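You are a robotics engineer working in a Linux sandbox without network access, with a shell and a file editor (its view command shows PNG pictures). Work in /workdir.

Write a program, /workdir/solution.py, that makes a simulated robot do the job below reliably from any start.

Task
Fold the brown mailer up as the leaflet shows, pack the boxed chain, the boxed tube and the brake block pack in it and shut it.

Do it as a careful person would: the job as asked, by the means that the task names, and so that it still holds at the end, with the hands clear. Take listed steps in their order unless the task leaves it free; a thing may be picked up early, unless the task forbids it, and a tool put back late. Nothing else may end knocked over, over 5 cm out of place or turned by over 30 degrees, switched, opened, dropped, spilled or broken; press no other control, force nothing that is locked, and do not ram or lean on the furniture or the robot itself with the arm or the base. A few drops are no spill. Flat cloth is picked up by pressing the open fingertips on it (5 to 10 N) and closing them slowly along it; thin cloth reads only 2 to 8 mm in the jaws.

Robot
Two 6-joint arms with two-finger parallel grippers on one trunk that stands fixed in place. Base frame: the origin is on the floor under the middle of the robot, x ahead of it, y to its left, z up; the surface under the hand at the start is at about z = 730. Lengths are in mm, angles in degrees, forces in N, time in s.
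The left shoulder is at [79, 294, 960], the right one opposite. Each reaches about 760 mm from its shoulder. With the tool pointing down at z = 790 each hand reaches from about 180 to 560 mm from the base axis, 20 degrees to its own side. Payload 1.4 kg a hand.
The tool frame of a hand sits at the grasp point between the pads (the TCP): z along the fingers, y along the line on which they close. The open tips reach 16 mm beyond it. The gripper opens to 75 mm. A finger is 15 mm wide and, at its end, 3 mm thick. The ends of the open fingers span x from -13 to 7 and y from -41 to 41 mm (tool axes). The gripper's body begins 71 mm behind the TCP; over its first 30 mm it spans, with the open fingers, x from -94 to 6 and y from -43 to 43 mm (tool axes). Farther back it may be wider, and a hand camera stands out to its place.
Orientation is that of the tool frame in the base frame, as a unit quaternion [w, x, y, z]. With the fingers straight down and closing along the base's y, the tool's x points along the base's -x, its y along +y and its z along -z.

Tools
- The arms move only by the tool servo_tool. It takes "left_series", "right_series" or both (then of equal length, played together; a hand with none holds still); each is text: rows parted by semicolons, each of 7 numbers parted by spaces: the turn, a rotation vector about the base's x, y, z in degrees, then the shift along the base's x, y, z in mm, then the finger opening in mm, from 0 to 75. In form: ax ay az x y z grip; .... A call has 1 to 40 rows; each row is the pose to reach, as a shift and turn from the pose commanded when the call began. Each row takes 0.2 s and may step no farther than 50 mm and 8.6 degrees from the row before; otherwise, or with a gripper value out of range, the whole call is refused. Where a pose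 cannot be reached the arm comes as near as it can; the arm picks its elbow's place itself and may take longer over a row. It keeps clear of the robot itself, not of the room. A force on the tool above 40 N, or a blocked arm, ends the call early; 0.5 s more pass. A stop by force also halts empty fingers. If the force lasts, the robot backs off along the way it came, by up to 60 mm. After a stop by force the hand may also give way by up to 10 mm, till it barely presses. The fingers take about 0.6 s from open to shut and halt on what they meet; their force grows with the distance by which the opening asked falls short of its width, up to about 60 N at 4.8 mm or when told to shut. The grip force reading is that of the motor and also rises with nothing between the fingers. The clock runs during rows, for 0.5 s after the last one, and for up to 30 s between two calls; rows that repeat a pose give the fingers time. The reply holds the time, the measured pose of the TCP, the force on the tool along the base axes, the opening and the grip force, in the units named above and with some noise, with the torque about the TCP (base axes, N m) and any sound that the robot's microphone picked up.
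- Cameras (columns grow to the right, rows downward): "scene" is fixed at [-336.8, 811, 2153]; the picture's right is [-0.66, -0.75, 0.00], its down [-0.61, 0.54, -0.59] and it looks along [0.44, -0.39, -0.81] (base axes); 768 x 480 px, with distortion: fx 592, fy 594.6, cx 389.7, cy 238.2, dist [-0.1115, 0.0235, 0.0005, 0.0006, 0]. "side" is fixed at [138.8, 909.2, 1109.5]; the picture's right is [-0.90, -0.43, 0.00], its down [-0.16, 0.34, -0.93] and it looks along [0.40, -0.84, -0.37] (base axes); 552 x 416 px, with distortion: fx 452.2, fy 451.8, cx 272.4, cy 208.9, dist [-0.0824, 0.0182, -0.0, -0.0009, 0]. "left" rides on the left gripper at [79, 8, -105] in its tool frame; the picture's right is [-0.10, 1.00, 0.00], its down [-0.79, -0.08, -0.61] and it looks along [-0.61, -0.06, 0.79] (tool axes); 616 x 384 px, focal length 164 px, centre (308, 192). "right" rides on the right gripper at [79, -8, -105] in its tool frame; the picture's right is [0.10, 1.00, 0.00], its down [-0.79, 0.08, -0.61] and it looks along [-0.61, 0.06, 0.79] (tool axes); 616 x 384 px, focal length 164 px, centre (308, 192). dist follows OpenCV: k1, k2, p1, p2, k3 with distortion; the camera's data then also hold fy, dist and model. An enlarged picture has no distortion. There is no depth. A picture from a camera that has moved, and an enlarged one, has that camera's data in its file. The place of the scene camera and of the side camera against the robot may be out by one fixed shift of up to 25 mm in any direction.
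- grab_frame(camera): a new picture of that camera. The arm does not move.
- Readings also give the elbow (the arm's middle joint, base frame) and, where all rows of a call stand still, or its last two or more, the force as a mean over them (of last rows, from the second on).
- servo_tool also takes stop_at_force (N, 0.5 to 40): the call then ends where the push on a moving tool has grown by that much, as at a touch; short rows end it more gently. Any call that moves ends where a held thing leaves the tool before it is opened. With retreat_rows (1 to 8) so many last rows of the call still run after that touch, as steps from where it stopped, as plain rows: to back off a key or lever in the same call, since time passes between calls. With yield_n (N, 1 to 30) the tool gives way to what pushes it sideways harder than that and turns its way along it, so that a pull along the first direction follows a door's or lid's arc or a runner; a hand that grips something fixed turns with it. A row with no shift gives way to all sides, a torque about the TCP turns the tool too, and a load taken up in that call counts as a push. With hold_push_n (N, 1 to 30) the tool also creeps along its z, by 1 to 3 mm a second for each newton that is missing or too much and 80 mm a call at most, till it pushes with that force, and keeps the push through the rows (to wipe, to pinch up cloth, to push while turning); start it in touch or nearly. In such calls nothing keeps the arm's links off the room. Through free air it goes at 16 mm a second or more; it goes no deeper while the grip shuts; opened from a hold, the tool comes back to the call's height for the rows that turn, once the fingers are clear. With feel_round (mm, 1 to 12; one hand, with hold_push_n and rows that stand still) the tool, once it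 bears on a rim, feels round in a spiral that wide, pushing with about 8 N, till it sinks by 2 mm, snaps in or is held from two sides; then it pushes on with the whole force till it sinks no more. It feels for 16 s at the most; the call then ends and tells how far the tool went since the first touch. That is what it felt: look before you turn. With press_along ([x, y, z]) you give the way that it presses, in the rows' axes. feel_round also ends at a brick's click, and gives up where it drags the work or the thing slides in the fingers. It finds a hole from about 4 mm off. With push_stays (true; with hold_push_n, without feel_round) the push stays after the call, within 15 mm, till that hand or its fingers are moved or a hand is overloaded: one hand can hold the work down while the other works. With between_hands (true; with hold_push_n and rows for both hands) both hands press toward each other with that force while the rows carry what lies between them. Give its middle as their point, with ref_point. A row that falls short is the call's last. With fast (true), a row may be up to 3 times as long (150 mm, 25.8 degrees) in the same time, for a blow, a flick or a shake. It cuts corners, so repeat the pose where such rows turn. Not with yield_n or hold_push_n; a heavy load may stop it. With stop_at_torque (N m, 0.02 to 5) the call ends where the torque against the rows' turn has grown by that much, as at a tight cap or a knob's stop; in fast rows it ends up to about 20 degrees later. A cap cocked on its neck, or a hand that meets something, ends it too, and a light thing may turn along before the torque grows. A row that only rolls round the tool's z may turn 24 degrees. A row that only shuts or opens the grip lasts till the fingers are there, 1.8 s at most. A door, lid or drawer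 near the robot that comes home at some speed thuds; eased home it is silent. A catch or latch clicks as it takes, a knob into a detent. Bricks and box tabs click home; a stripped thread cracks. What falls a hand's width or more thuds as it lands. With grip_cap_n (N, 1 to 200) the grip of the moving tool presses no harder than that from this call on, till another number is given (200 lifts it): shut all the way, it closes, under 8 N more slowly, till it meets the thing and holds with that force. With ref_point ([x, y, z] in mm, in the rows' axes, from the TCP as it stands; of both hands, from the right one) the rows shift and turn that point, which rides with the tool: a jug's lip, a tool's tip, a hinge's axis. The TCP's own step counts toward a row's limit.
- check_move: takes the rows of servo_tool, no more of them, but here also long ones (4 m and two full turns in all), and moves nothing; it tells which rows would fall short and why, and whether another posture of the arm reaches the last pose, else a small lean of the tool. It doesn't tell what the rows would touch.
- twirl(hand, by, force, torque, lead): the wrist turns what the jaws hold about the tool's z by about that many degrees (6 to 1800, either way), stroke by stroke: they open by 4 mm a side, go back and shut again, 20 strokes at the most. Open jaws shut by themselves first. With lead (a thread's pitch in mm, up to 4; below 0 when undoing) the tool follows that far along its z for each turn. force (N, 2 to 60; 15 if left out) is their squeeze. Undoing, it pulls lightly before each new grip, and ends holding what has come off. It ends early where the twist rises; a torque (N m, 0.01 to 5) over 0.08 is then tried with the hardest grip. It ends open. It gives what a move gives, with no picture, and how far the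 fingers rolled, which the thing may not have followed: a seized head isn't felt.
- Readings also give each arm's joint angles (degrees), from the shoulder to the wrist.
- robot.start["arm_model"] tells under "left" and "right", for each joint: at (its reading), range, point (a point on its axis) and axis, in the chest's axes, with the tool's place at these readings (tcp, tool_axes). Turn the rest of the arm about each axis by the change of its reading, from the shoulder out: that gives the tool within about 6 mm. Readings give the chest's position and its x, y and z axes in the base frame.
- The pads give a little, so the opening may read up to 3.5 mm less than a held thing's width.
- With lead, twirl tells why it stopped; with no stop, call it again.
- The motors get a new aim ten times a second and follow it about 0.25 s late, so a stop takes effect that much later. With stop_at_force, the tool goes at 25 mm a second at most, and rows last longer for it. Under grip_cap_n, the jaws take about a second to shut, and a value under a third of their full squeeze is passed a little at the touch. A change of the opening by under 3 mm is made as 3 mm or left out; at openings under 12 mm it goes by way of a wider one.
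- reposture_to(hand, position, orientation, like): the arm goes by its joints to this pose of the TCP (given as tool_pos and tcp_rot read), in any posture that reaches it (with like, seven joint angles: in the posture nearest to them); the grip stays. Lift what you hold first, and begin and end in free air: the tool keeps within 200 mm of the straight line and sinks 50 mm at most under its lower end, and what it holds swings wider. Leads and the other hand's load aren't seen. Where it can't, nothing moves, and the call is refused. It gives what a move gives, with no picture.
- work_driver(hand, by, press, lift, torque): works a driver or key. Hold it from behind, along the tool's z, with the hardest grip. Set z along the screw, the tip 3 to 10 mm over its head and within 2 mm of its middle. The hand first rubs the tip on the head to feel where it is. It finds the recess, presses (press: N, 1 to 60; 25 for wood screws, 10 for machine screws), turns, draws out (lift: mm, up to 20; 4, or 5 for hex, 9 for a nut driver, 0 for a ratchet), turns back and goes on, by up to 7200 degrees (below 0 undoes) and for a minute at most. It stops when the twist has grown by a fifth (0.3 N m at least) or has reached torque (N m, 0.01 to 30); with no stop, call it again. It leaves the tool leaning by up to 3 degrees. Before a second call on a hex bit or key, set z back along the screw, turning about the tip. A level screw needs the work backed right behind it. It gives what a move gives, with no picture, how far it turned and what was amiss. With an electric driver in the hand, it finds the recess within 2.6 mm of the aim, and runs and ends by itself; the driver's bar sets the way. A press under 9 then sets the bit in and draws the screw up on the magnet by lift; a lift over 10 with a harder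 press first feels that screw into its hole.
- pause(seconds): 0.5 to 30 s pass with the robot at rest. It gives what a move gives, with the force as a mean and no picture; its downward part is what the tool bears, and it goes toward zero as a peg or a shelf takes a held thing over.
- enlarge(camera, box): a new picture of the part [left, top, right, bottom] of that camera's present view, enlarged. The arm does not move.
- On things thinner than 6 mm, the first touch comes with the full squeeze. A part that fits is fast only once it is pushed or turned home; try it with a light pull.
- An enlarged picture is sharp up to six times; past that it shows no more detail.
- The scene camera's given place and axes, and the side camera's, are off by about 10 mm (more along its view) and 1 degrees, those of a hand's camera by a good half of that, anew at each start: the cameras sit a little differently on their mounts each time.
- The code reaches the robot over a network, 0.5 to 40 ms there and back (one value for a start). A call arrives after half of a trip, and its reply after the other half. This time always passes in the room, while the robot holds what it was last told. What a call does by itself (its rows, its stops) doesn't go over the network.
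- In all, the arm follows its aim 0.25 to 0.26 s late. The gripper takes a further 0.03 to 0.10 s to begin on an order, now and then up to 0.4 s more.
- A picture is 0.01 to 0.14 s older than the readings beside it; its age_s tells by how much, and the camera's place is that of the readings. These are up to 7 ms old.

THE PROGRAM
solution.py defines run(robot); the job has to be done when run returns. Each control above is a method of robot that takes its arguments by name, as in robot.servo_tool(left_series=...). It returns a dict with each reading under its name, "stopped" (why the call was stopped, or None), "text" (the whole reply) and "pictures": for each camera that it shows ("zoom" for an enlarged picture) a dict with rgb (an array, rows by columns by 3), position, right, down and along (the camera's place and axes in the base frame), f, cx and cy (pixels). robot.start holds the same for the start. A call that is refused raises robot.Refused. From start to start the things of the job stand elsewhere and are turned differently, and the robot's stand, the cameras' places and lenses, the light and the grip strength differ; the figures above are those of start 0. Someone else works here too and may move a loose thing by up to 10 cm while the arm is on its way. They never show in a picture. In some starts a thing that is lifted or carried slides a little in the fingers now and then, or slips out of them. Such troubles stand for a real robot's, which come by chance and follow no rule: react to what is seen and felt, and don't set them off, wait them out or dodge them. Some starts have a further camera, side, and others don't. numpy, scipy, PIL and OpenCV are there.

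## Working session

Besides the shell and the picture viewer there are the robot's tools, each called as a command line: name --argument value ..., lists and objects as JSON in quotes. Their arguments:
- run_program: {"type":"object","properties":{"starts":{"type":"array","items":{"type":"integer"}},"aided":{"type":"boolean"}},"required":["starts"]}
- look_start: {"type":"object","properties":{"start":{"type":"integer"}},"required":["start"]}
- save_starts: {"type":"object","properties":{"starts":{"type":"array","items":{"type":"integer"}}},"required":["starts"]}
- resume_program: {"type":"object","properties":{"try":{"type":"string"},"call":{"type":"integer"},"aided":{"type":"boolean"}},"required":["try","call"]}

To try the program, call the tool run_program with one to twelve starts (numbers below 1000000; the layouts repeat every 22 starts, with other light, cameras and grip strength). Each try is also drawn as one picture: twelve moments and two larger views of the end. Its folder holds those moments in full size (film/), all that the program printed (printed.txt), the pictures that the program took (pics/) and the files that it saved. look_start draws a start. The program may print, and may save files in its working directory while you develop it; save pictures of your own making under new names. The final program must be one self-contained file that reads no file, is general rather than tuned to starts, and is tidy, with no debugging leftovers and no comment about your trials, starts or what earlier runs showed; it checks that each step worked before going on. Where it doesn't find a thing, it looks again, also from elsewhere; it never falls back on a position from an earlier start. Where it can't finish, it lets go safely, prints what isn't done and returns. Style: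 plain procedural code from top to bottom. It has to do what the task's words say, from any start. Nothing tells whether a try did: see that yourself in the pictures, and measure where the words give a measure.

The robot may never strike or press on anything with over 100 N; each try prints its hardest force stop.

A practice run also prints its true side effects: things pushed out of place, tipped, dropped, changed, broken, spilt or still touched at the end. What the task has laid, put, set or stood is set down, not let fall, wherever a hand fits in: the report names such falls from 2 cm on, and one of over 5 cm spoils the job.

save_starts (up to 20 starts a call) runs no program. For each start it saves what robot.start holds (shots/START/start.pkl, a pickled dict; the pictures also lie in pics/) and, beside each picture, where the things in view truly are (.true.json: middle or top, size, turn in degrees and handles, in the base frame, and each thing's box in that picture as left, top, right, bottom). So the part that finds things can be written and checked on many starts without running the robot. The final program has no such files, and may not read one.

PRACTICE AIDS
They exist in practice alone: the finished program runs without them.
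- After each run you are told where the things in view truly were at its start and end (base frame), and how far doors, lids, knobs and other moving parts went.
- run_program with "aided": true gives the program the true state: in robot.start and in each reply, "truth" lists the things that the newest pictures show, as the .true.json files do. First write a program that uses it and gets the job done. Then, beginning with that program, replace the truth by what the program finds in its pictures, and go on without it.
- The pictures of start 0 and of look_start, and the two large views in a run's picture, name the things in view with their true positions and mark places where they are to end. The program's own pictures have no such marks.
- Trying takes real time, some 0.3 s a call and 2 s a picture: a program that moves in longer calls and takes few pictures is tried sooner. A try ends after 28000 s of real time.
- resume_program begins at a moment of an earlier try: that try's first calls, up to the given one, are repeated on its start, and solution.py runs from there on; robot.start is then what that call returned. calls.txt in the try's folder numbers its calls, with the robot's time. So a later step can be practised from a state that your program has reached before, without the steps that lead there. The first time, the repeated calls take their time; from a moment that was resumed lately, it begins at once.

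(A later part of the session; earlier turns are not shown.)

```bash
cd /workdir; cat src/c_blank.py src/e_look.py
```

```text
# ---------------------------------------------------------------- the mailer's shape
# Flat coordinates: u along its length, v toward the lid, and the card's middle at height 0.
HALF_CARD = 1.5


def cut_pattern():
    """Each panel's parent, a point on its crease, the way it leads from there, and its outline."""
    def both(half):
        return half + [(-u, v) for u, v in half[::-1]]
    panels = {
        "base": (None, (0, 0), (0, 1), both([(98.3, -59), (98.3, 59)])),
        "front wall": ("base", (0, -59), (0, -1), both([(95, -59), (95, -120.5)])),
        "back wall": ("base", (0, 59), (0, 1), both([(95, 59), (95, 120)])),
        "lid": ("back wall", (0, 120), (0, 1), both([(87.4, 120), (87.4, 234.3)])),
        "tuck flap": ("lid", (0, 234.3), (0, 1), both([(82.3, 234.3), (82.3, 268), (75.5, 282), (62, 288.5)]))}
    ear = [(95, 62), (146.5, 62), (150, 65.5), (150, 102), (126, 116), (95, 118)]
    wing = [(87.4, 122.5), (97, 124), (108, 131), (120, 143.5), (139, 172), (139, 210), (87.4, 227)]
    for side, s in (("left", -1), ("right", 1)):
        for name, parent, crease, outline in (
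                ("front ear", "front wall", 95, [(u, -v) for u, v in ear]),
                ("back ear", "back wall", 95, ear),
                ("outer wall", "base", 98.3, [(98.3, -60), (159.3, -60.5), (159.3, 60.5), (98.3, 60)]),
                ("wall top", side + " outer wall", 159.3, [(159.3, -56), (166, -56), (166, 56), (159.3, 56)]),
                ("inner wall", side + " wall top", 166, [(166, -56), (225.3, -53.5), (225.3, 53.5), (166, 56)]),
                ("lid wing", "lid", 87.4, wing)):
            panels[f"{side} {name}"] = (parent, (s * crease, 0), (s, 0), [(s * u, v) for u, v in outline])
    return {name: (parent, vec(*point, 0), vec(*way, 0), np.array(outline, float))
            for name, (parent, point, way, outline) in panels.items()}


PANELS = cut_pattern()
FOLDS = list(PANELS)[1:]
EDGE, CREASE, SLOT = range(3)


def blank_lines():
    """Short pieces of every cut edge, crease and slot: panel, kind, both ends and the way out of the panel."""
    lines = []

    def add(panel, kind, a, b, out, heights=(HALF_CARD, -HALF_CARD)):
        count = max(1, round(np.linalg.norm(b - a) / 28))
        for i in range(count):
            for z in heights:
                ends = [vec(*(a + (b - a) * (i + s) / count), z) for s in (0.08, 0.92)]
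                lines.append((panel, kind, ends, vec(*out[:2], 0)))

    for i, (name, (parent, point, way, outline)) in enumerate(PANELS.items()):
        for a, b in zip(outline, np.roll(outline, -1, 0)):
            creases = [other for other, (above, p, w, _) in PANELS.items() if above and name in (other, above)
                       and abs((a - p[:2]) @ w[:2]) + abs((b - p[:2]) @ w[:2]) < 0.1]
            out = unit([b[1] - a[1], a[0] - b[0]])
            if name in creases:
                add(i, CREASE, a, b, way)
            elif not creases and np.linalg.norm(b - a) > 14:
                add(i, EDGE, a, b, out * np.sign(out @ (a - outline.mean(0))))
    for u in (-92, 92):
        for v in (-31, 31):
            add(0, SLOT, vec(u, v - 11), vec(u, v + 11), vec(1, 0), [HALF_CARD])
            for end in (-12.5, 12.5):
                add(0, EDGE, vec(u - 1.5, v + end), vec(u + 1.5, v + end), vec(0, -np.sign(end)), [HALF_CARD])
    return [np.array(column) for column in zip(*lines)]


LINE_PANEL, LINE_KIND, LINE_ENDS, LINE_OUT = blank_lines()


def on_table(x, y, yaw):
    return frame([x, y, TABLE], turn(UP, yaw))


def box_frame(x=None):
    """The middle of the mailer's base."""
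    return on_table(*(S["x"] if x is None else x)[PART["box"]])


def fold(name):
    return S["x"][PART["folds"]][FOLDS.index(name)]


def hinge(name, degrees):
    _, point, way, _ = PANELS[name]
    return frame(point, turn(np.cross(way, UP), degrees)) @ frame(-point)


def panel_frames(x=None):
    """For each panel, the transform that takes its flat coordinates to where it is."""
    x = S["x"] if x is None else x
    frames = {"base": box_frame(x) @ frame(HALF_CARD * UP)}
    for name, degrees in zip(FOLDS, x[PART["folds"]]):
        frames[name] = frames[PANELS[name][0]] @ hinge(name, degrees)
    return frames


def expect(what, value, spread):
    """Start the estimate of a fold, or of the mailer's place, afresh; with no value, from where it was."""
    where = np.arange(55)[PART[what]] if what in PART else [PART["folds"].start + FOLDS.index(what)]
    if value is not None:
        S["x"][where] = value
    S["doubt"][where, :] = 0
    S["doubt"][:, where] = 0
    S["doubt"][where, where] = np.square(spread)


def loosen(what, spread):
    """Allow for a change in the last three estimates of this part: the mailer's place, or that of an arm's foot."""
    where = np.arange(55)[PART[what]][-3:]
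    S["doubt"][where, where] += np.square(spread)


def expect_moved(shift, spread):
    B = shift @ box_frame()
    expect("box", [*B[:2, 3], rotvec(B[:3, :3])[2]], spread)


def hidden(points, eye, frames):
    """Which of the points lie behind a panel, seen from the eye."""
    behind = np.zeros(len(points), bool)
    for name, F in frames.items():
        outline, local, source = PANELS[name][3], apply(inv(F), points), apply(inv(F), eye)
        crosses = local[:, 2] * source[2] < 0
        share = local[:, 2:] / np.where(crosses, local[:, 2] - source[2], 1)[:, None]
        hit = (local + share * (source - local))[:, None, :2] - outline
        side = np.roll(outline, -1, 0) - outline
        area = side[:, 0] * hit[..., 1] - side[:, 1] * hit[..., 0]
        behind |= crosses & ((area > 0).all(1) | (area < 0).all(1))
    return behind


def hand_points(width):
    """Points on the fingers, the gripper's body and its camera."""
    points = [(x, y, -z) for x in (63, 95) for y in (-22, 22) for z in (105, 137)]
    for z, back, thick in ((0, -7, 3), (12, -17, 5), (25, -28, 8), (45, -47, 15), (68, -92, 25), (87, -94, 25)):
        half = max(width / 2 + thick, 43 * (z > 60))
        points += [(x, y, -z) for x in np.linspace(6, back, 2 - back // 25) for y in (-half, half)]
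    return np.array(points + [(x, y, -117) for x in (6, -44, -94) for y in (-43, 43)])


def clearance(poses, width):
    """How near the hand comes to the mailer in these poses."""
    points, least = np.vstack([apply(T, hand_points(width)) for T in poses]), 99.0
    for name, F in panel_frames().items():
        local, outline = apply(inv(F), points), PANELS[name][3]
        beyond = np.maximum(np.maximum(outline.min(0) - local[:, :2], local[:, :2] - outline.max(0)), 0)
        least = min(least, np.sqrt((beyond ** 2).sum(1) + local[:, 2] ** 2).min())
    return least
# ---------------------------------------------------------------- looking round
MAP_X, MAP_Y = np.arange(150, 800, 5.0), np.arange(-150, 650, 5.0)
FROM_ABOVE = [(0, -10, 160, 10), (0, 0, 210, 20)]
FROM_FRONT = [(0, -70, 130, 35), (-30, -50, 170, 25)]


def over(u, v, z, tilt=0.0, lean=0.0, roll=0.0):
    """A pose at the mailer with the camera toward its front, the hand tilted to the front and leaning to its right."""
    R = turn([0, 1, 0], lean) @ turn([1, 0, 0], tilt) @ turn(UP, roll) @ axes(-UP, [0, -1, 0])
    return box_frame() @ frame([u, v, z], R)


def facing(hand, point, distance, tilt=0.0, lean=0.0, roll=0.0):
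    """A pose in reach whose camera looks at the point, from about this far and from the side of the arm's foot."""
    foot = S[hand]["chain"]["knots"][0]
    outward = unit((point - foot) * [1, 1, 0])
    R = axes(UP, outward) @ turn([0, 1, 0], -tilt) @ turn([1, 0, 0], lean) @ turn(UP, roll) @ DOWN
    tip = point - R @ (vec(79, 0, -121) + distance * vec(-0.22, 0, 0.975))
    tip[2] = max(tip[2], TABLE + 85)
    easy = vec(*(foot + (310 + 2.5 * tilt) * outward)[:2], min(tip[2], TABLE + 230))
    poses = [frame(tip + k * (easy - tip), R) for k in np.linspace(0, 1, 21)]
    return poses[np.argmax(np.minimum(motors(hand, poses)[1], 12))]


def look(hand, views=FROM_ABOVE, folds=None, drift=(6, 6, 3), grip=75):
    """Find the mailer anew, and the given folds between their bounds, from the first view that shows them."""
    folds = folds or {}
    middle = apply(box_frame(), [0, 30, 20])
    for view in [*views, None, None]:
        T = over(*view) if view else facing(hand, middle, 380, np.random.uniform(5, 25), 0, np.random.uniform(-30, 30))
        if motors(hand, T)[1] < 2:
            continue
        travel(hand, T, 100, grip, rest=2)
        picture, before = photo(hand), box_frame()[:3, 3]
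        loosen("box", drift)
        if not fit_mailer(picture, ~lines_of(folds)):
            continue
        for name, bounds in folds.items():
            scan_fold(picture, name, *bounds)
        if np.linalg.norm(box_frame()[:3, 3] - before) < 35 and (not folds or fit_mailer(picture)):
            return picture
    raise RuntimeError("the mailer is not to be seen")


def glance(hand, T, grip):
    """Touch up the estimates from one view, on the way to the next hold."""
    if np.linalg.norm((aim(hand) - T)[:3, 3]) > 130:
        travel(hand, T, 150, grip, rest=2)
    else:
        move(hand, [T], grip=grip, rest=2)
    loosen("box", (4, 4, 2))
    fit_mailer(photo(hand), True, 36, 10)


def calibrate(hand):
    """Learn an arm's errors from views of the flat blank."""
    fits = []
    for i, view in enumerate([(330, 15, 0, 0), (240, 0, 0, 0), (240, 5, 0, 80), (250, 5, 33, 0), (240, 5, 0, -80),
                              (250, 5, -33, 0), (260, 42, 0, 0), (240, 25, 0, 40), (230, 25, 0, -40)]):
        travel(hand, facing(hand, apply(box_frame(), [0, 30, 0]), *view), 85, 75, rest=2)
        fits.append(fit_mailer(photo(hand)))
        if i and not S[hand].get("tips seen"):
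            S[hand]["tips seen"] = see_fingertips(hand)
    if sum(fits) < 5 or not S[hand]["tips seen"]:
        raise RuntimeError(f"the {hand} camera does not show the blank and the fingers well")


def map_table(pictures):
    """Where the table's near edge runs, and how far each place on the table is from the things that stand on it."""
    grid = np.stack(np.meshgrid(MAP_X, MAP_Y, [TABLE], indexing="ij"), -1)[:, :, 0]
    foreign = np.zeros(grid.shape[:2], bool)
    for picture in pictures:
        brown, green = brown_parts(picture)[:160], picture["rgb"][:160, :, 1]
        brown &= green > 0.55 * np.median(green[brown])
        rest = cv2.morphologyEx((~brown).astype(np.float32), cv2.MORPH_OPEN, np.ones((3, 3)))
        foreign |= sample(rest, project(picture, camera(picture), grid)) > 0.5
    S["edge"] = np.median((foreign * MAP_X[:, None])[MAP_X < 420][:, (MAP_Y > 100) & (MAP_Y < 450)].max(0))
    foreign[MAP_X < S["edge"] + 25] = False
    foreign = cv2.morphologyEx(foreign.astype(np.uint8), cv2.MORPH_CLOSE, np.ones((1, 31))) > 0
    S["free"] = 5 * cv2.distanceTransform((~foreign).astype(np.uint8), cv2.DIST_L2, 5)


def free_space(points):
    """The least distance from these points to the things on the table."""
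    i, j = (np.searchsorted(axis[:-1], np.asarray(points)[..., k]) for k, axis in enumerate((MAP_X, MAP_Y)))
    return S["free"][i, j].min()


def survey():
    """Find the blank, learn both arms' errors from it, and map the table."""
    expect("box", [410, 150, -90], [100, 100, 50])
    park(RIGHT)
    pictures = []
    for x, tilt in ((290, -5), (400, 38)):
        travel(LEFT, frame([x, 190, TABLE + 240], turn([0, 1, 0], -tilt) @ DOWN), 190, 75, rest=2)
        pictures.append(photo(LEFT, [0, 0, 616, 384]))
    if not any(fit_mailer(picture, True, 252, 180) for picture in pictures):
        look(LEFT, [], drift=(100, 100, 50))
    calibrate(LEFT)
    park(LEFT)
    calibrate(RIGHT)
    park(RIGHT)
    map_table(pictures)
```

```bash
cd /workdir; cat src/f_crease.py
```

```text
# ---------------------------------------------------------------- creasing the blank with the left hand
KEPT = 0.6  # the share of a fold that the card keeps when it has been held for some seconds


def crease_frame(name, s):
    """On a crease, s from the blank's middle line: y leads out along the flat flap, z out of its parent."""
    parent, point, way, _ = PANELS[name]
    return panel_frames()[parent] @ frame(point + s * np.abs(way[[1, 0, 2]]), np.column_stack([np.cross(way, UP), way, UP]))


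def flap_length(name):
    _, point, way, outline = PANELS[name]
    return ((outline - point[:2]) @ way[:2]).max()


def across(C, flip, y, z, lean, shift=0.0):
    """Jaws across a crease, leaning outward; their middle lies shift outward of the point y, z."""
    return C @ frame([0, y, z], turn([1, 0, 0], -lean)) @ frame([0, shift, 0], axes(-UP, [flip, 0, 0]))


def faces(C, flip, angle, reach, tilt=0.0):
    """Holding a flap by its faces, at this reach from its crease."""
    return across(C, flip, reach * cos(angle), reach * sin(angle), 90 - angle) @ frame(0, turn([0, 1, 0], tilt))


def under_edge(C, flip, lean):
    """The way on which a leaning hand gets its outer finger under the edge of a flap and brings that upright."""
    return [across(C, flip, 60 + k * sin(lean), 3 + k * cos(lean), lean, -18) for k in (45, 0)] + [faces(C, flip, 98, 40)]


def stance(name, poses):
    """A place on a crease, over the table, and a side for the camera, from which the hand best reaches the poses."""
    places = {"front wall": (45, -45), "back ear": (84,), "inner wall": (0, -25)}[" ".join(name.split()[-2:])]
    creases = [crease_frame(name, s) for s in places]
    creases = [C for C in creases if C[0, 3] > S["edge"] + 10] or [max(creases, key=lambda C: C[0, 3])]
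    return roomiest(LEFT, [(C, flip) for C in creases for flip in (1, -1)], lambda choice: poses(*choice))


def widest_lean(name, most):
    """How far the hand can lean out to get under a flap."""
    for lean in range(most, 0, -2):
        if motors(LEFT, under_edge(*stance(name, lambda *at: under_edge(*at, lean)), lean))[1].min() > 4:
            return lean
    return 0


def shut_on_card(hand):
    move(hand, [], grip=0, rest=1)
    if not 1 < S[hand]["width"] < 12:
        raise RuntimeError("the fingers missed the card")
    S[hand]["holding"] = True


def take(hand, T, opening=30, back=45):
    travel(hand, drawn_back(hand, T, back), 110, opening)
    place(hand, [T])
    shut_on_card(hand)


def release(hand, opening=30, back=45):
    S[hand]["holding"] = False
    move(hand, [pose(hand)], rest=1)
    move(hand, [], grip=opening, rest=1)
    move(hand, [drawn_back(hand, aim(hand), back)])


def press_inner(T, flip, width, force):
    return pushing(LEFT, T, -force * UP, [0, flip * width / 2, 0])


def pinch(name, force):
    """Lift a flat flap: one finger presses beside its crease, and the other rolls its edge up."""
    C, flip = stance(name, lambda *at: [across(*at, -10, 1, lean, 37.5) for lean in (4, -10, -20, -30, -40)])
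    angle, length = fold(name), flap_length(name)
    inside = min(71.5 - length * cos(angle) - HALF_CARD * sin(angle), 14)

    def pressed(lean):
        width = S[LEFT]["width"]
        return press_inner(across(C, flip, -inside, 1, lean, width / 2), flip, width, force)

    T = across(C, flip, -inside, 1, 3.5, 37.5)
    travel(LEFT, frame((25 + length * sin(angle)) * UP) @ T, 100, 75)
    place(LEFT, [frame(5 * UP) @ T])
    move(LEFT, [T, frame(-6 * UP) @ T], speed=40, rest=1)
    move(LEFT, [pressed(3.5)], speed=90, rest=1)
    move(LEFT, [], rest=1, grip=0, grip_cap_n=10)
    if S[LEFT]["width"] > length * cos(angle) + 1.5:
        for leans in np.linspace(0, -33, 9).reshape(3, 3):
            move(LEFT, in_reach(LEFT, [aim(LEFT)] + [pressed(lean) for lean in leans]), grip_cap_n=max(force / 2, 10))
        wait(6)
    T = pose(LEFT)
    move(LEFT, [frame(4 * UP) @ T @ frame([0, -flip * 4, 0]), across(C, flip, -12, 40, -10, 37.5)], grip=75, grip_cap_n=200)
    expect(name, KEPT * (angle + 32), 8)


def grab(name, C, flip, lean):
    """Get the outer finger under a raised flap and take it by its faces; tells how far from the crease."""
    angle, length = fold(name), flap_length(name)
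    edge = length * vec(cos(angle), sin(angle)) + 2.5 * vec(sin(angle), -cos(angle))
    up = vec(sin(lean), cos(lean))
    depth = min(22, (apply(C, [0, *edge])[2] - TABLE - 3) / cos(lean))
    under = edge - depth * up
    travel(LEFT, across(C, flip, *(under + [8, 0] + 45 * up), lean, -18), 100, 36)
    place(LEFT, [across(C, flip, *(under + [k, 0]), lean, -18) for k in (8, 0)], speed=100)
    held = across(C, flip, *((length - depth) * up), lean)
    rows = [(between(across(C, flip, *under, lean, -w / 2), held, k), w) for w, k in ((28, 0), (20, 0), (14, 0.2), (9, 0.6))]
    play(LEFT, rows + [(held, 9)] * 2)
    shut_on_card(LEFT)
    return length - depth


def bend(name, lean, top, seconds=8):
    """Take a flap by its faces and hold it folded over."""
    C, flip = stance(name, lambda *at: under_edge(*at, lean) + [faces(*at, a, 40) for a in range(100, top, 4)])
    while top > 80 and motors(LEFT, faces(C, flip, top, 40))[1] < 5:
        top -= 3
    reach = grab(name, C, flip, lean)
    move(LEFT, [faces(C, flip, a, reach) for a in np.linspace(90 - lean, top, 10)], rest=1)
    wait(seconds)
    move(LEFT, [faces(C, flip, a, reach) for a in np.linspace(top, KEPT * top + 3, 6)], rest=1)
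    release(LEFT)
    expect(name, KEPT * top, 8)


def overfold(name, angle, lean=22):
    """Squeeze a raised flap over toward a finger that holds its parent down."""
    inside = flap_length(name) - 7
    C, flip = stance(name, lambda *at: [across(*at, -inside, 1, -a, 37.5) for a in (3, lean)])

    def jaws(k, width):
        return across(C, flip, -inside, 1.0, -3 - (lean - 3) * k, width / 2)

    def pressed(k, width):
        return press_inner(jaws(k, width), flip, width, 15), width

    out = frame(12 * C[:3, 1])
    travel(LEFT, frame(70 * UP) @ out @ jaws(0, 75), 100, 75)
    place(LEFT, [frame(8 * UP) @ out @ jaws(0, 75), frame(4 * UP) @ jaws(0, 75)], speed=100)
    last = (inside * sin(angle) + HALF_CARD * (1 + cos(angle))) / sin(angle - lean)
    squeeze = [pressed(1, w) for w in np.linspace(75, last, 12)]
    play(LEFT, [(frame(-z * UP) @ jaws(0, 75), 75) for z in (0, 1.5, 3)] + [pressed(0, 75)] * 2
         + [pressed(k, 75) for k in np.linspace(0, 1, 9)] + squeeze[:1] + squeeze + squeeze[-1:])
    wait(12)
    away = ((0, 0, 1), (0, 4, 1), (5, 12, 0.8), (10, 35, 0.6), (10, 70, 0.4))
    play(LEFT, squeeze[::-2] + squeeze[:1] + [(frame(z * UP + y * C[:3, 1]) @ jaws(k, 75), 75) for y, z, k in away])
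    expect(name, KEPT * (angle - 4), 8)


def ear_grip(name, angle, flip):
    """Holding an ear of the raised front wall from its top edge."""
    C = crease_frame(name, -100)
    return C @ frame(0, turn([1, 0, 0], angle)) @ frame([0, 38, 0], axes([-np.sign(C[2, 0]), 0, 0], [0, flip, 0]))


def turn_ear(name, top):
    angles = np.linspace(fold(name), top, 14)
    flip = roomiest(LEFT, (1, -1), lambda f: [ear_grip(name, a, f) for a in angles])
    take(LEFT, ear_grip(name, angles[0], flip))
    move(LEFT, [ear_grip(name, a, flip) for a in angles], rest=1)
    wait(12)
    move(LEFT, [ear_grip(name, a, flip) for a in np.linspace(top, KEPT * top + 3, 6)], rest=1)
    release(LEFT)
    expect(name, KEPT * (top - 6), 8)


def footprint():
    """Points along the edges of the mailer's panels."""
    return line_points(S["x"], LINE_ENDS).reshape(-1, 3)


def by_front_wall(angle, tilt, s, flip):
    """The way to the front wall, and the hold on it that sets it at this angle."""
    C = crease_frame("front wall", s)
    held = faces(C, flip, angle, 38, tilt)
    first = frame(faces(C, flip, fold("front wall"), 50)[:3, 3] - faces(C, flip, angle, 50)[:3, 3]) @ held
    return [first @ frame([0, 0, -45]), first, held]


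def carry(goal, lift=8, opening=30):
    """Take the mailer by its front wall to a place (x, y, turn), keeping it off the things on the table."""
    middle = frame([0, 60, 0])
    here, there = box_frame() @ middle, on_table(*goal) @ middle
    points = footprint()

    def shifts(detour):
        return [frame([-detour * min(2 * sin(180 * k), 1), 0, 0]) @ between(here, there, k) @ inv(here)
                for k in np.linspace(0, 1, 13)]

    def poses(choice):
        *approach, held = by_front_wall(*choice)
        return approach + [shift @ held for shift in way]

    def space(way, beyond):
        swept = np.vstack([apply(shift, points) for shift in way[1:-1]])
        return free_space(np.vstack([swept[swept[:, 0] > beyond], here[:3, 3]]))

    way = max((shifts(detour) for detour in (0, 25, 50, 75, 100)), key=lambda way: min(space(way, 630), 20))
    lift = 55 if lift and space(way, 0) < 10 else lift
    path = in_reach(LEFT, poses(roomiest(LEFT, product((fold("front wall"), 90), (0, -20, 20), (30, -30), (1, -1)), poses)))
    need(len(path) > 3, "the front wall is out of reach")
    take(LEFT, path[1], opening)
    move(LEFT, [frame(lift * UP) @ T for T in path[2:]], speed=90)
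    place(LEFT, path[-1:], speed=90)
    expect_moved(way[len(path) - 3], [8, 8, 3])
    release(LEFT, opening)


def tip_over(side, angle):
    """Tip the blank by its front wall, so that the table bends the flaps on that side."""
    s = -1 if side == LEFT else 1
    pivot = box_frame() @ frame([s * 98.3, 0, HALF_CARD])

    def poses(flip):
        *approach, held = by_front_wall(88, -20 * s * flip, 0, flip)
        return approach + [pivot @ frame(0, turn([0, s, 0], a)) @ inv(pivot) @ held for a in np.linspace(0, angle, 12)]

    _, first, *path = poses(roomiest(LEFT, (1, -1), poses))
    path = in_reach(LEFT, [first] + path)
    take(LEFT, first)
    move(LEFT, path, rest=1)
    wait(8)
    move(LEFT, path[::-1], rest=1)
    release(LEFT)
    for part, share in ((" outer wall", 0.52), (" back ear", 0.4), (" lid wing", 0.3)):
        expect(side + part, max(fold(side + part), share * angle), 8)
    for name in (side + " wall top", side + " inner wall", "back wall", "lid"):
        expect(name, None, 4)


def work_fold(name, least, step, tries=3, views=FROM_ABOVE):
    """Repeat a step, looking after each, till a fold rests at this angle or more."""
    for attempt in range(tries):
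        before = fold(name)
        if before >= least:
            break
        try:
            step(attempt)
        except RuntimeError as trouble:
            print(f"{name}: {trouble}")
            back_off(LEFT)
        look(LEFT, views, {name: (before - 10, 112)})
    return fold(name) >= least


def bring_to(goal, slack, views=FROM_ABOVE, **options):
    """Carry the mailer to a place unless it lies within this slack of it (mm, and half as many degrees)."""
    for _ in range(3):
        miss = S["x"][PART["box"]] - goal
        if np.hypot(*miss[:2]) < slack and abs((miss[2] + 180) % 360 - 180) < slack / 2:
            return
        try:
            carry(goal, **options)
        except RuntimeError as trouble:
            print(f"carrying the mailer: {trouble}")
            back_off(LEFT)
        expect("front wall", None, 3)
        look(LEFT, views)


def push_out(way):
    """Slide the flat blank away from the robot, with the fingertips on its base."""
    T = frame(box_frame()[:3, 3] + 3 * UP, turn([0, 1, 0], -8) @ DOWN)
    travel(LEFT, frame(30 * UP) @ T, 100, 40)
    place(LEFT, [frame(3 * UP) @ T])
    move(LEFT, [pushing(LEFT, frame([x, 0, 0]) @ T, vec(push, 0, -14)) for x, push in ((0, 0), (0, 6), (way, 6))], speed=50, rest=2)
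    move(LEFT, [frame(z * UP) @ pose(LEFT) for z in (0, 40)])
    expect_moved(frame([0.7 * way, 0, 0]), [15, 8, 3])
    look(LEFT)


def raise_flap(name, force, most):
    """Bring a flap that may still lie flat to where it stands up."""
    for _ in range(2):
        work_fold(name, min(51 - widest_lean(name, most), 36), lambda attempt: pinch(name, force + 2 * attempt), 5)
        if work_fold(name, 45, lambda attempt: bend(name, widest_lean(name, most), 117), 2):
            return
    raise RuntimeError(f"the {name} does not come up")


def creasing_place():
    return vec(max(S["edge"] + 48, 345), 300, -90)


def crease_front():
    look(LEFT)
    for _ in range(4):
        if widest_lean("front wall", 38) < 20 and box_frame()[0, 3] < 370 and free_space(footprint() + [30, 0, 0]) > 5:
            push_out(30)
    raise_flap("front wall", 24, 38)
    bring_to(creasing_place(), 20)
    need(work_fold("front wall", 74, lambda attempt: bend("front wall", 10, 132, 14), 2) or fold("front wall") > 66,
         "the front wall does not stay up")
    for side in HANDS:
        ear = side + " front ear"
        bring_to(creasing_place(), 25)
        need(work_fold(ear, 83, lambda attempt: turn_ear(ear, 155 + 5 * attempt)) or fold(ear) > 72, f"the {ear} springs back")


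def crease_sides():
    for side in HANDS:
        bring_to(creasing_place(), 30)
        need(work_fold(side + " outer wall", 18, lambda attempt: tip_over(side, 65)), f"the {side} side does not come up")
    for side in HANDS:
        ear = side + " back ear"
        bring_to(creasing_place(), 30)
        raise_flap(ear, 16, 30)
        need(work_fold(ear, 83, lambda attempt: overfold(ear, 157 + 4 * attempt)) or fold(ear) > 72, f"the {ear} springs back")
```

```bash
cd /workdir; cat src/g_walls.py src/h_pack.py
```

```text
# ---------------------------------------------------------------- putting the walls together with both hands
# A side rolls over the ears through these stages: the folds of its outer wall, top and inner wall,
# the inner finger's distance from the last crease, and the outer finger's from the mailer's middle.
ROLL = np.array([(90, 18, 17, 32, 135), (90, 54, 19, 36, 123), (90, 73, 17, 40, 116), (90, 90, 17, 44, 108),
                 (90, 90, 40, 47, 101), (90, 90, 60, 50, 100.5), (90, 90, 72, 52, 100.5), (90, 90, 82, 54, 100.5),
                 (90, 90, 88, 57, 100.5)])
SIGN = {LEFT: -1, RIGHT: 1}


def by_back_ear(side, wall, height, reach, tilt):
    """Holding a back ear by its faces, with the back wall at this angle."""
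    v, z = vec(59, HALF_CARD) + height * vec(cos(wall), sin(wall)) + reach * vec(-sin(wall), cos(wall))
    return over(SIGN[side] * 95, v, z, tilt + wall)


def work_place():
    """Where both hands reach the mailer: its front toward the right arm, clear of other things and the table's edge."""
    points = apply(inv(box_frame()), footprint())

    def spot(angle):
        return vec(60 + 565 * cos(angle), -300 + 565 * sin(angle), angle - 112)

    def margin(angle):
        B = on_table(*spot(angle))
        return min(free_space(apply(B, points[points[:, 2] < 50])), apply(B, [-95, 0, 0])[0] - S["edge"], 30)

    return spot(max(range(53, 58), key=lambda angle: margin(angle) - 2 * angle))


def stand_walls():
    """Raise the back wall, and hold it and the front wall upright with the left hand on their ears."""
    tilt = next((t for t in range(-20, -5, 3) if motors(LEFT, by_back_ear(LEFT, 0, 46, 64, t))[1] > 3), -5)
    angles = np.linspace(max(fold("back wall"), 0), 57 - tilt, 17)
    path = in_reach(LEFT, [by_back_ear(LEFT, a, 38, 35, tilt) for a in angles])
    need(len(path) > 13, "the back wall is out of reach")
    take(LEFT, path[0], 24, 32)
    move(LEFT, path, speed=80, rest=2)
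    raised = angles[len(path) - 1]
    expect("back wall", raised, 6)
    expect("lid", 0, 4)
    glance(RIGHT, by_back_ear(RIGHT, raised, 34, 43, 31 - raised) @ frame([0, 0, -70]), 30)
    place(RIGHT, [by_back_ear(RIGHT, fold("back wall"), 34, 43, 31 - raised)])
    shut_on_card(RIGHT)
    release(LEFT, 24, 70)
    move(RIGHT, [pushing(RIGHT, by_back_ear(RIGHT, 82, 34, 43, 31 - raised), -f * UP) for f in (0, 8)], speed=60, rest=2)
    expect("back wall", 84, 4)
    both = over(-95, 3, 15, 29)
    glance(LEFT, both @ frame([0, 0, -90]), 24)
    place(LEFT, [both], grip=20)
    move(LEFT, [], grip=1.6, rest=3)
    release(RIGHT, 20, 60)
    for force, sink in ((5, 5), (10, 10), (14, 12)):
        move(LEFT, [pushing(LEFT, frame(-sink * UP) @ both, -force * UP)], speed=40, rest=3)
    for name, angle in (("back wall", 90), ("front wall", 86), ("lid", -2)):
        expect(name, angle, 4)


def rolling(side, tilt, outer, top, inner, reach, outside):
    """One fingertip on the inner wall of a side that is folded so, and the other finger outside the mailer."""
    way = outer + top + inner
    point = vec(98.3, HALF_CARD)
    for length, a in ((61, outer), (6.7, outer + top), (59, way), (HALF_CARD, way - 90), (reach - 59, max(way, 103))):
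        point += length * vec(cos(a), sin(a))
    u = point[0] + np.interp(way, [125, 160], [3, 0])
    width = np.clip(outside - u, 0, 66)
    return over(SIGN[side] * (u + width / 2), -22, point[1], tilt - np.interp(u, [160, 200], [0, 10])), width


def roll_side(side, tilt):
    """Raise a side, wrap it over the ears and work its tabs into their slots."""
    s, clicks = SIGN[side], S["clicks"]
    glance(side, over(s * 80, -30, 125, tilt), 40)
    flat = [fold(side + part) for part in (" outer wall", " wall top", " inner wall")] + [40, 125]
    stages = np.vstack([np.linspace(flat, ROLL[0], 16)] + [np.linspace(a, b, 6)[1:] for a, b in zip(ROLL, ROLL[1:])])
    rows = [rolling(side, tilt, *stage) for stage in stages]
    outside = frame(12 * s * box_frame()[:3, 0]) @ rows[0][0]
    move(side, [frame(55 * UP) @ outside, outside], grip=0, rest=1)
    play(side, rows[:16] + rows[15:16])
    play(side, rows[16:36])
    play(side, rows[36:] + rows[-1:])
    move(side, [], grip=7, rest=1)
    for opening, v in ((9, -10), (7, -10), (9, -25), (8, 5)):
        move(side, [], grip=26, rest=1)
        if S["clicks"] >= clicks + 2:
            break
        place(side, [over(s * 95, v, 32, tilt)])
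        move(side, [], grip=opening, rest=2)
        move(side, [over(s * 95, v, 14, tilt)], speed=20, rest=2)
    for part, angle in ((" outer wall", 90), (" wall top", 81), (" inner wall", 98)):
        expect(side + part, angle, 1)
    for part in (" front ear", " back ear"):
        expect(side + part, 90, 0)


def to_work_place():
    bring_to(work_place(), 14)
    park(LEFT)
    loosen(RIGHT, (4, 4, 1))
    for view in ((60, -40, 150, 30), (0, -50, 130, 35)):
        look(RIGHT, [view], drift=(0.5, 0.5, 0.2))
    park(RIGHT)
    look(LEFT, drift=(0.5, 0.5, 0.2))


def join_walls():
    roll_side(RIGHT, 28)
    wall = over(95, 2, 9, 26)
    place(RIGHT, [wall], grip=26)
    move(RIGHT, [], grip=5, rest=1)
    move(RIGHT, [pushing(RIGHT, wall, -12 * UP)], rest=2)
    release(LEFT, 14, 70)
    roll_side(LEFT, 22)
    release(LEFT, 30, 80)
    release(RIGHT, 30, 80)
    park(RIGHT)
    for name, angle in (("back wall", 89), ("front wall", 87), ("lid", 0)):
        expect(name, angle, 3)
    look(LEFT, FROM_FRONT)
# ---------------------------------------------------------------- packing with the right hand
# A carton's frame sits in the middle of its underside, with x along its length.
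CHAIN, TUBE, BRAKES = "boxed chain", "boxed tube", "brake block pack"
CARTONS = {CHAIN: vec(88, 52, 20), TUBE: vec(92, 44, 32), BRAKES: vec(74, 36, 18)}
BOARD = 9.0
ROUND = np.array([cos(np.arange(0, 360, 6)), sin(np.arange(0, 360, 6))])


def corners(T, size):
    return apply(T, np.array(list(product((-0.5, 0.5), (-0.5, 0.5), (0, 1)))) * size)


def over_table(picture, patch):
    """Where over the table a patch of a picture lies."""
    C = camera(picture)
    ray = C[:3, :3] @ vec(*((patch.min(0) + patch.max(0)) / 2 - [picture["cx"], picture["cy"]]), picture["f"])
    return (C[:3, 3] + ray * (TABLE + 20 - C[2, 3]) / min(ray[2], -0.01))[:2]


def patches(picture, name):
    """The outlines of the largest patches of a carton's colour."""
    r, g, b = np.moveaxis(np.log(cv2.blur(picture["rgb"].astype(np.float32), (3, 3)) + 15), 2, 0)
    tint = {CHAIN: (g - b) * (r - g < 0.5), TUBE: b - r, BRAKES: (r - g) * (r - g > g - b)}[name]
    tint = tint - max(np.percentile(tint, 60), 0.12)
    colour = cv2.morphologyEx((tint > 0.24).astype(np.uint8), cv2.MORPH_CLOSE, np.ones((5, 5)))
    count, labels = cv2.connectedComponents(cv2.morphologyEx(colour, cv2.MORPH_OPEN, np.ones((3, 3))))
    vivid = np.flatnonzero(np.bincount(labels[tint > 0.42], minlength=count)[1:] > 60) + 1
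    hulls = sorted((cv2.convexHull(cv2.findNonZero(np.uint8(labels == i)))[:, 0] for i in vivid), key=cv2.contourArea)
    return [hull for hull in hulls if (np.abs(over_table(picture, hull) - [480, -80]) < [340, 480]).all()][-2:]


def fit_carton(picture, patch, T, size, spread):
    """Shift and turn a carton, within these spreads, till its outline fits a patch; tells what share is amiss."""
    C, extent = camera(picture), (patch @ ROUND).max(0) + 1

    def moved(z):
        return T @ frame((z * spread)[:3], from_rotvec((z * spread)[3:]))

    def overhang(z):
        return (project(picture, C, corners(moved(z), size)) @ ROUND).max(0) - extent

    def misses(z):
        miss = overhang(z) / 3
        return np.r_[np.where(miss > 0, np.sqrt(np.log1p(miss ** 2)), miss), z]

    fit = least_squares(misses, np.zeros(6), max_nfev=40)
    points = corners(moved(fit.x), size)
    pixels = project(picture, C, points)
    shown = ~hidden(points, C[:3, 3], panel_frames()) & (sample(np.float32(finger_shadow(picture, S["x"])), pixels) == 0)
    share = np.clip(0.75 * shown[(pixels @ ROUND).argmax(0)].mean(), 0.3, 1)
    return np.quantile(np.abs(overhang(fit.x)), share) / extent.mean(), fit.cost, moved(fit.x)


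def support(picture, T, size):
    """The height of what a carton lies on: the mailer, the grey board or the table."""
    if (np.abs(apply(inv(box_frame()), T[:3, 3])[:2]) < [90, 57]).all():
        return TABLE + 2 * HALF_CARD
    ring = apply(T, np.c_[ROUND.T / np.abs(ROUND).max(0)[:, None] * (size[:2] / 2 + 7), np.zeros(ROUND.shape[1])])
    wood = brown_parts(picture).astype(np.float32)
    for patch in patches(picture, CHAIN) + patches(picture, BRAKES):
        cv2.fillConvexPoly(wood, patch, 0)
    wood = sample(cv2.erode(wood, np.ones((7, 7))), project(picture, camera(picture), ring))
    return TABLE + BOARD * ((wood > 0.5).mean() < 0.2)


def spot_carton(picture, name):
    """Note where a carton lies, flat or on its side, if the picture shows it."""
    finds = []
    for patch in patches(picture, name):
        x, y = over_table(picture, patch)
        fits = [(*fit_carton(picture, patch, frame(6 * UP) @ on_table(x, y, yaw), size, vec(30, 30, 3, 0, 0, 60)), size)
                for size in (CARTONS[name], CARTONS[name][[0, 2, 1]]) for yaw in (0, 60, 120)]
        finds.append(min(fits, key=lambda fit: fit[1] * (1.6 if fit[3][2] > fit[3][1] else 1)))
    amiss, _, T, size = min(finds, key=lambda fit: fit[0], default=[1] * 4)
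    if amiss > 0.13:
        return False
    T[2, 3] = support(picture, T, size)
    fits = [fit_carton(picture, patch, T, size, vec(10, 10, 0, 0, 0, 10)) for patch in patches(picture, name)]
    S[name] = min(fits, key=lambda fit: fit[1])[2], size
    return True


def look_for(name):
    """Find a carton: where it was last seen, or else wherever it may lie."""
    places = [(430, -240), (600, -150), (300, -280), (500, -400), (400, -30), box_frame()[:2, 3]]
    for x, y in ([S[name][0][:2, 3]] if name in S else []) + places:
        tilt = np.interp(np.hypot(x - 60, y + 300), [300, 600], [0, 25])
        travel(RIGHT, facing(RIGHT, vec(x, y, TABLE), 290, tilt), 110, 75, rest=2)
        picture = photo(RIGHT)
        if name in [each for each in CARTONS if (each == name or each not in S) and spot_carton(picture, each)]:
            return
    raise RuntimeError(f"the {name} is not to be seen")


def hand_turn(tilt, lean):
    return turn([1, 0, 0], lean) @ turn([0, 1, 0], -tilt) @ DOWN


def best_hold(holds, opening, height):
    """The first of these poses that the hand reaches, also from above, and in which it is clear of the mailer."""
    holds = np.array(holds)
    room = np.minimum(motors(RIGHT, holds)[1], motors(RIGHT, frame(height * UP) @ holds)[1])
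    need(room.max() > 3, "the place is out of reach")
    return max(holds[room > 3][:60], key=lambda T: min(clearance([frame(z * UP) @ T for z in (0, 7, 14, 21)], opening), 4))


def plan_grip(name):
    """A grip across a carton, tilted as the mailer will need it, that leans sideways no more than it must."""
    T, (_, width, height) = S[name]
    choices = sorted(product((0, 180), (28, 22, 34, 16, 40, 46, 8), range(-30, 31, 3), (0, -12, 12)),
                     key=lambda c: abs(c[2]) + 0.3 * abs(c[1] - 28) + 0.3 * abs(c[3]))
    return best_hold([T @ frame([along, 0, max(height - 14, 4 + width / 2 * sin(abs(lean)), 6)], turn(UP, end) @ hand_turn(tilt, lean))
                      for end, tilt, lean, along in choices], width + 8, 40)


def lean_of(T):
    return np.degrees(np.arcsin(T[2, 1]))


def in_mailer(name):
    """A carton's corners in the mailer's frame."""
    return apply(inv(box_frame()), corners(*S[name]))


def inside(name):
    return (np.abs(in_mailer(name).mean(0)[:2]) < [90, 57]).all()


def pick(name):
    """Take a carton and lift it; tells where it sits in the hand."""
    for _ in range(4):
        before, G = S[name][0], plan_grip(name)
        travel(RIGHT, in_reach(RIGHT, [frame(z * UP) @ G for z in (40, 60, 80)])[-1], 85, 75, rest=2)
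        if not spot_carton(photo(RIGHT), name):
            look_for(name)
        elif np.linalg.norm((S[name][0] - before)[:3, 3]) < 15:
            break
    (T, size), G = S[name], plan_grip(name)
    slant = sin(abs(lean_of(G)))
    opening = size[1] + (9 if inside(name) else 18)
    above = frame((opening - size[1]) / 2 * slant * UP) @ G
    move(RIGHT, [frame((aim(RIGHT) - G)[2, 3] * UP) @ G], grip=opening, rest=1)
    place(RIGHT, [above], speed=80)
    move(RIGHT, [G], grip=0, grip_cap_n=14, rest=2)
    need(abs(S[RIGHT]["width"] - size[1]) < 7, f"the fingers missed the {name}")
    S[RIGHT]["holding"] = True
    held = inv(pose(RIGHT)) @ T
    held[1, 3] -= apply(held, [0, 0, size[2] / 2])[1]
    move(RIGHT, [frame(40 * UP) @ G], speed=60)
    return held


def slot(name, side):
    """How far from the mailer's middle a carton is to lie: the chain in the middle, the others beside it."""
    if name == CHAIN:
        return -3 * side
    s = side if name == TUBE else -side
    return s * min((min((s * in_mailer(CHAIN)[:, 0]).max(), 35) + 84) / 2, 79 - S[name][1][1] / 2)


def put(name, held, u):
    """Set a held carton down in the mailer, at this distance from its middle."""
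    size = S[name][1]

    def setting(tilt, lean):
        R = hand_turn(tilt, lean)
        along = R @ held[:3, 0]
        T = frame(0, turn(UP, 90 - np.degrees(np.arctan(along[1] / along[0]))) @ R)
        points = corners(T @ held, size)
        return box_frame() @ frame(vec(u, 3, 2 * HALF_CARD) - [*points.mean(0)[:2], min(points[:, 2].min(), -4)]) @ T

    def plan():
        ways = sorted(product(range(18, 44, 2), range(-20, 21, 2)), key=lambda way: -(hand_turn(*way) @ held[:3, 2])[2])
        return best_hold([setting(*way) for way in ways], size[1] + 6, 72)

    above = frame(72 * UP - 8 * box_frame()[:3, 1])
    travel(RIGHT, above @ plan(), 55, rest=2)
    picture = photo(RIGHT, [98, 50, 518, 312])
    loosen("box", (4, 4, 2))
    fit_mailer(picture)
    fits = [fit_carton(picture, patch, pose(RIGHT) @ held, size, vec(8, 1, 4, 5, 8, 2)) for patch in patches(picture, name)]
    need(fits and S[RIGHT]["width"] > size[1] - 7, f"the {name} has slipped out")
    held = inv(pose(RIGHT)) @ min(fits, key=lambda fit: fit[1])[2]
    T = plan()
    place(RIGHT, [above @ T, frame(8 * UP) @ T], speed=70)
    S[RIGHT]["holding"] = False
    move(RIGHT, [frame(-9 * UP) @ aim(RIGHT)], speed=30, rest=1)
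    move(RIGHT, [T], grip=S[RIGHT]["width"] + 7, grip_cap_n=200, rest=2)
    S[name] = T @ held, size
    move(RIGHT, [frame(30 * UP) @ T, above @ T], speed=70)


def lies_well(name):
    """Whether a carton lies in the mailer, clear of where the lid's flaps come down."""
    points = in_mailer(name)
    return np.abs(points[:, 0]).max() < 82 and -51 < points[:, 1].min() < 20


def pack():
    park(LEFT)
    for name in CARTONS:
        if name not in S:
            look_for(name)
    side = 1 if lean_of(plan_grip(TUBE)) > lean_of(plan_grip(BRAKES)) - 1 else -1
    for _ in range(10):
        name = next((name for name in CARTONS if not lies_well(name)), None)
        if not name:
            break
        try:
            put(name, pick(name), slot(name, side))
        except RuntimeError as trouble:
            print(f"{name}: {trouble}")
            back_off(RIGHT)
        picture = look(RIGHT, [(0, -5, 110, 28), (0, -30, 130, 30)], drift=(3, 3, 1))
        for each in CARTONS:
            if (each == name or inside(each)) and not spot_carton(picture, each):
                look_for(each)
    need(all(inside(name) for name in CARTONS), "not all cartons are in the mailer")
    park(RIGHT)
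```

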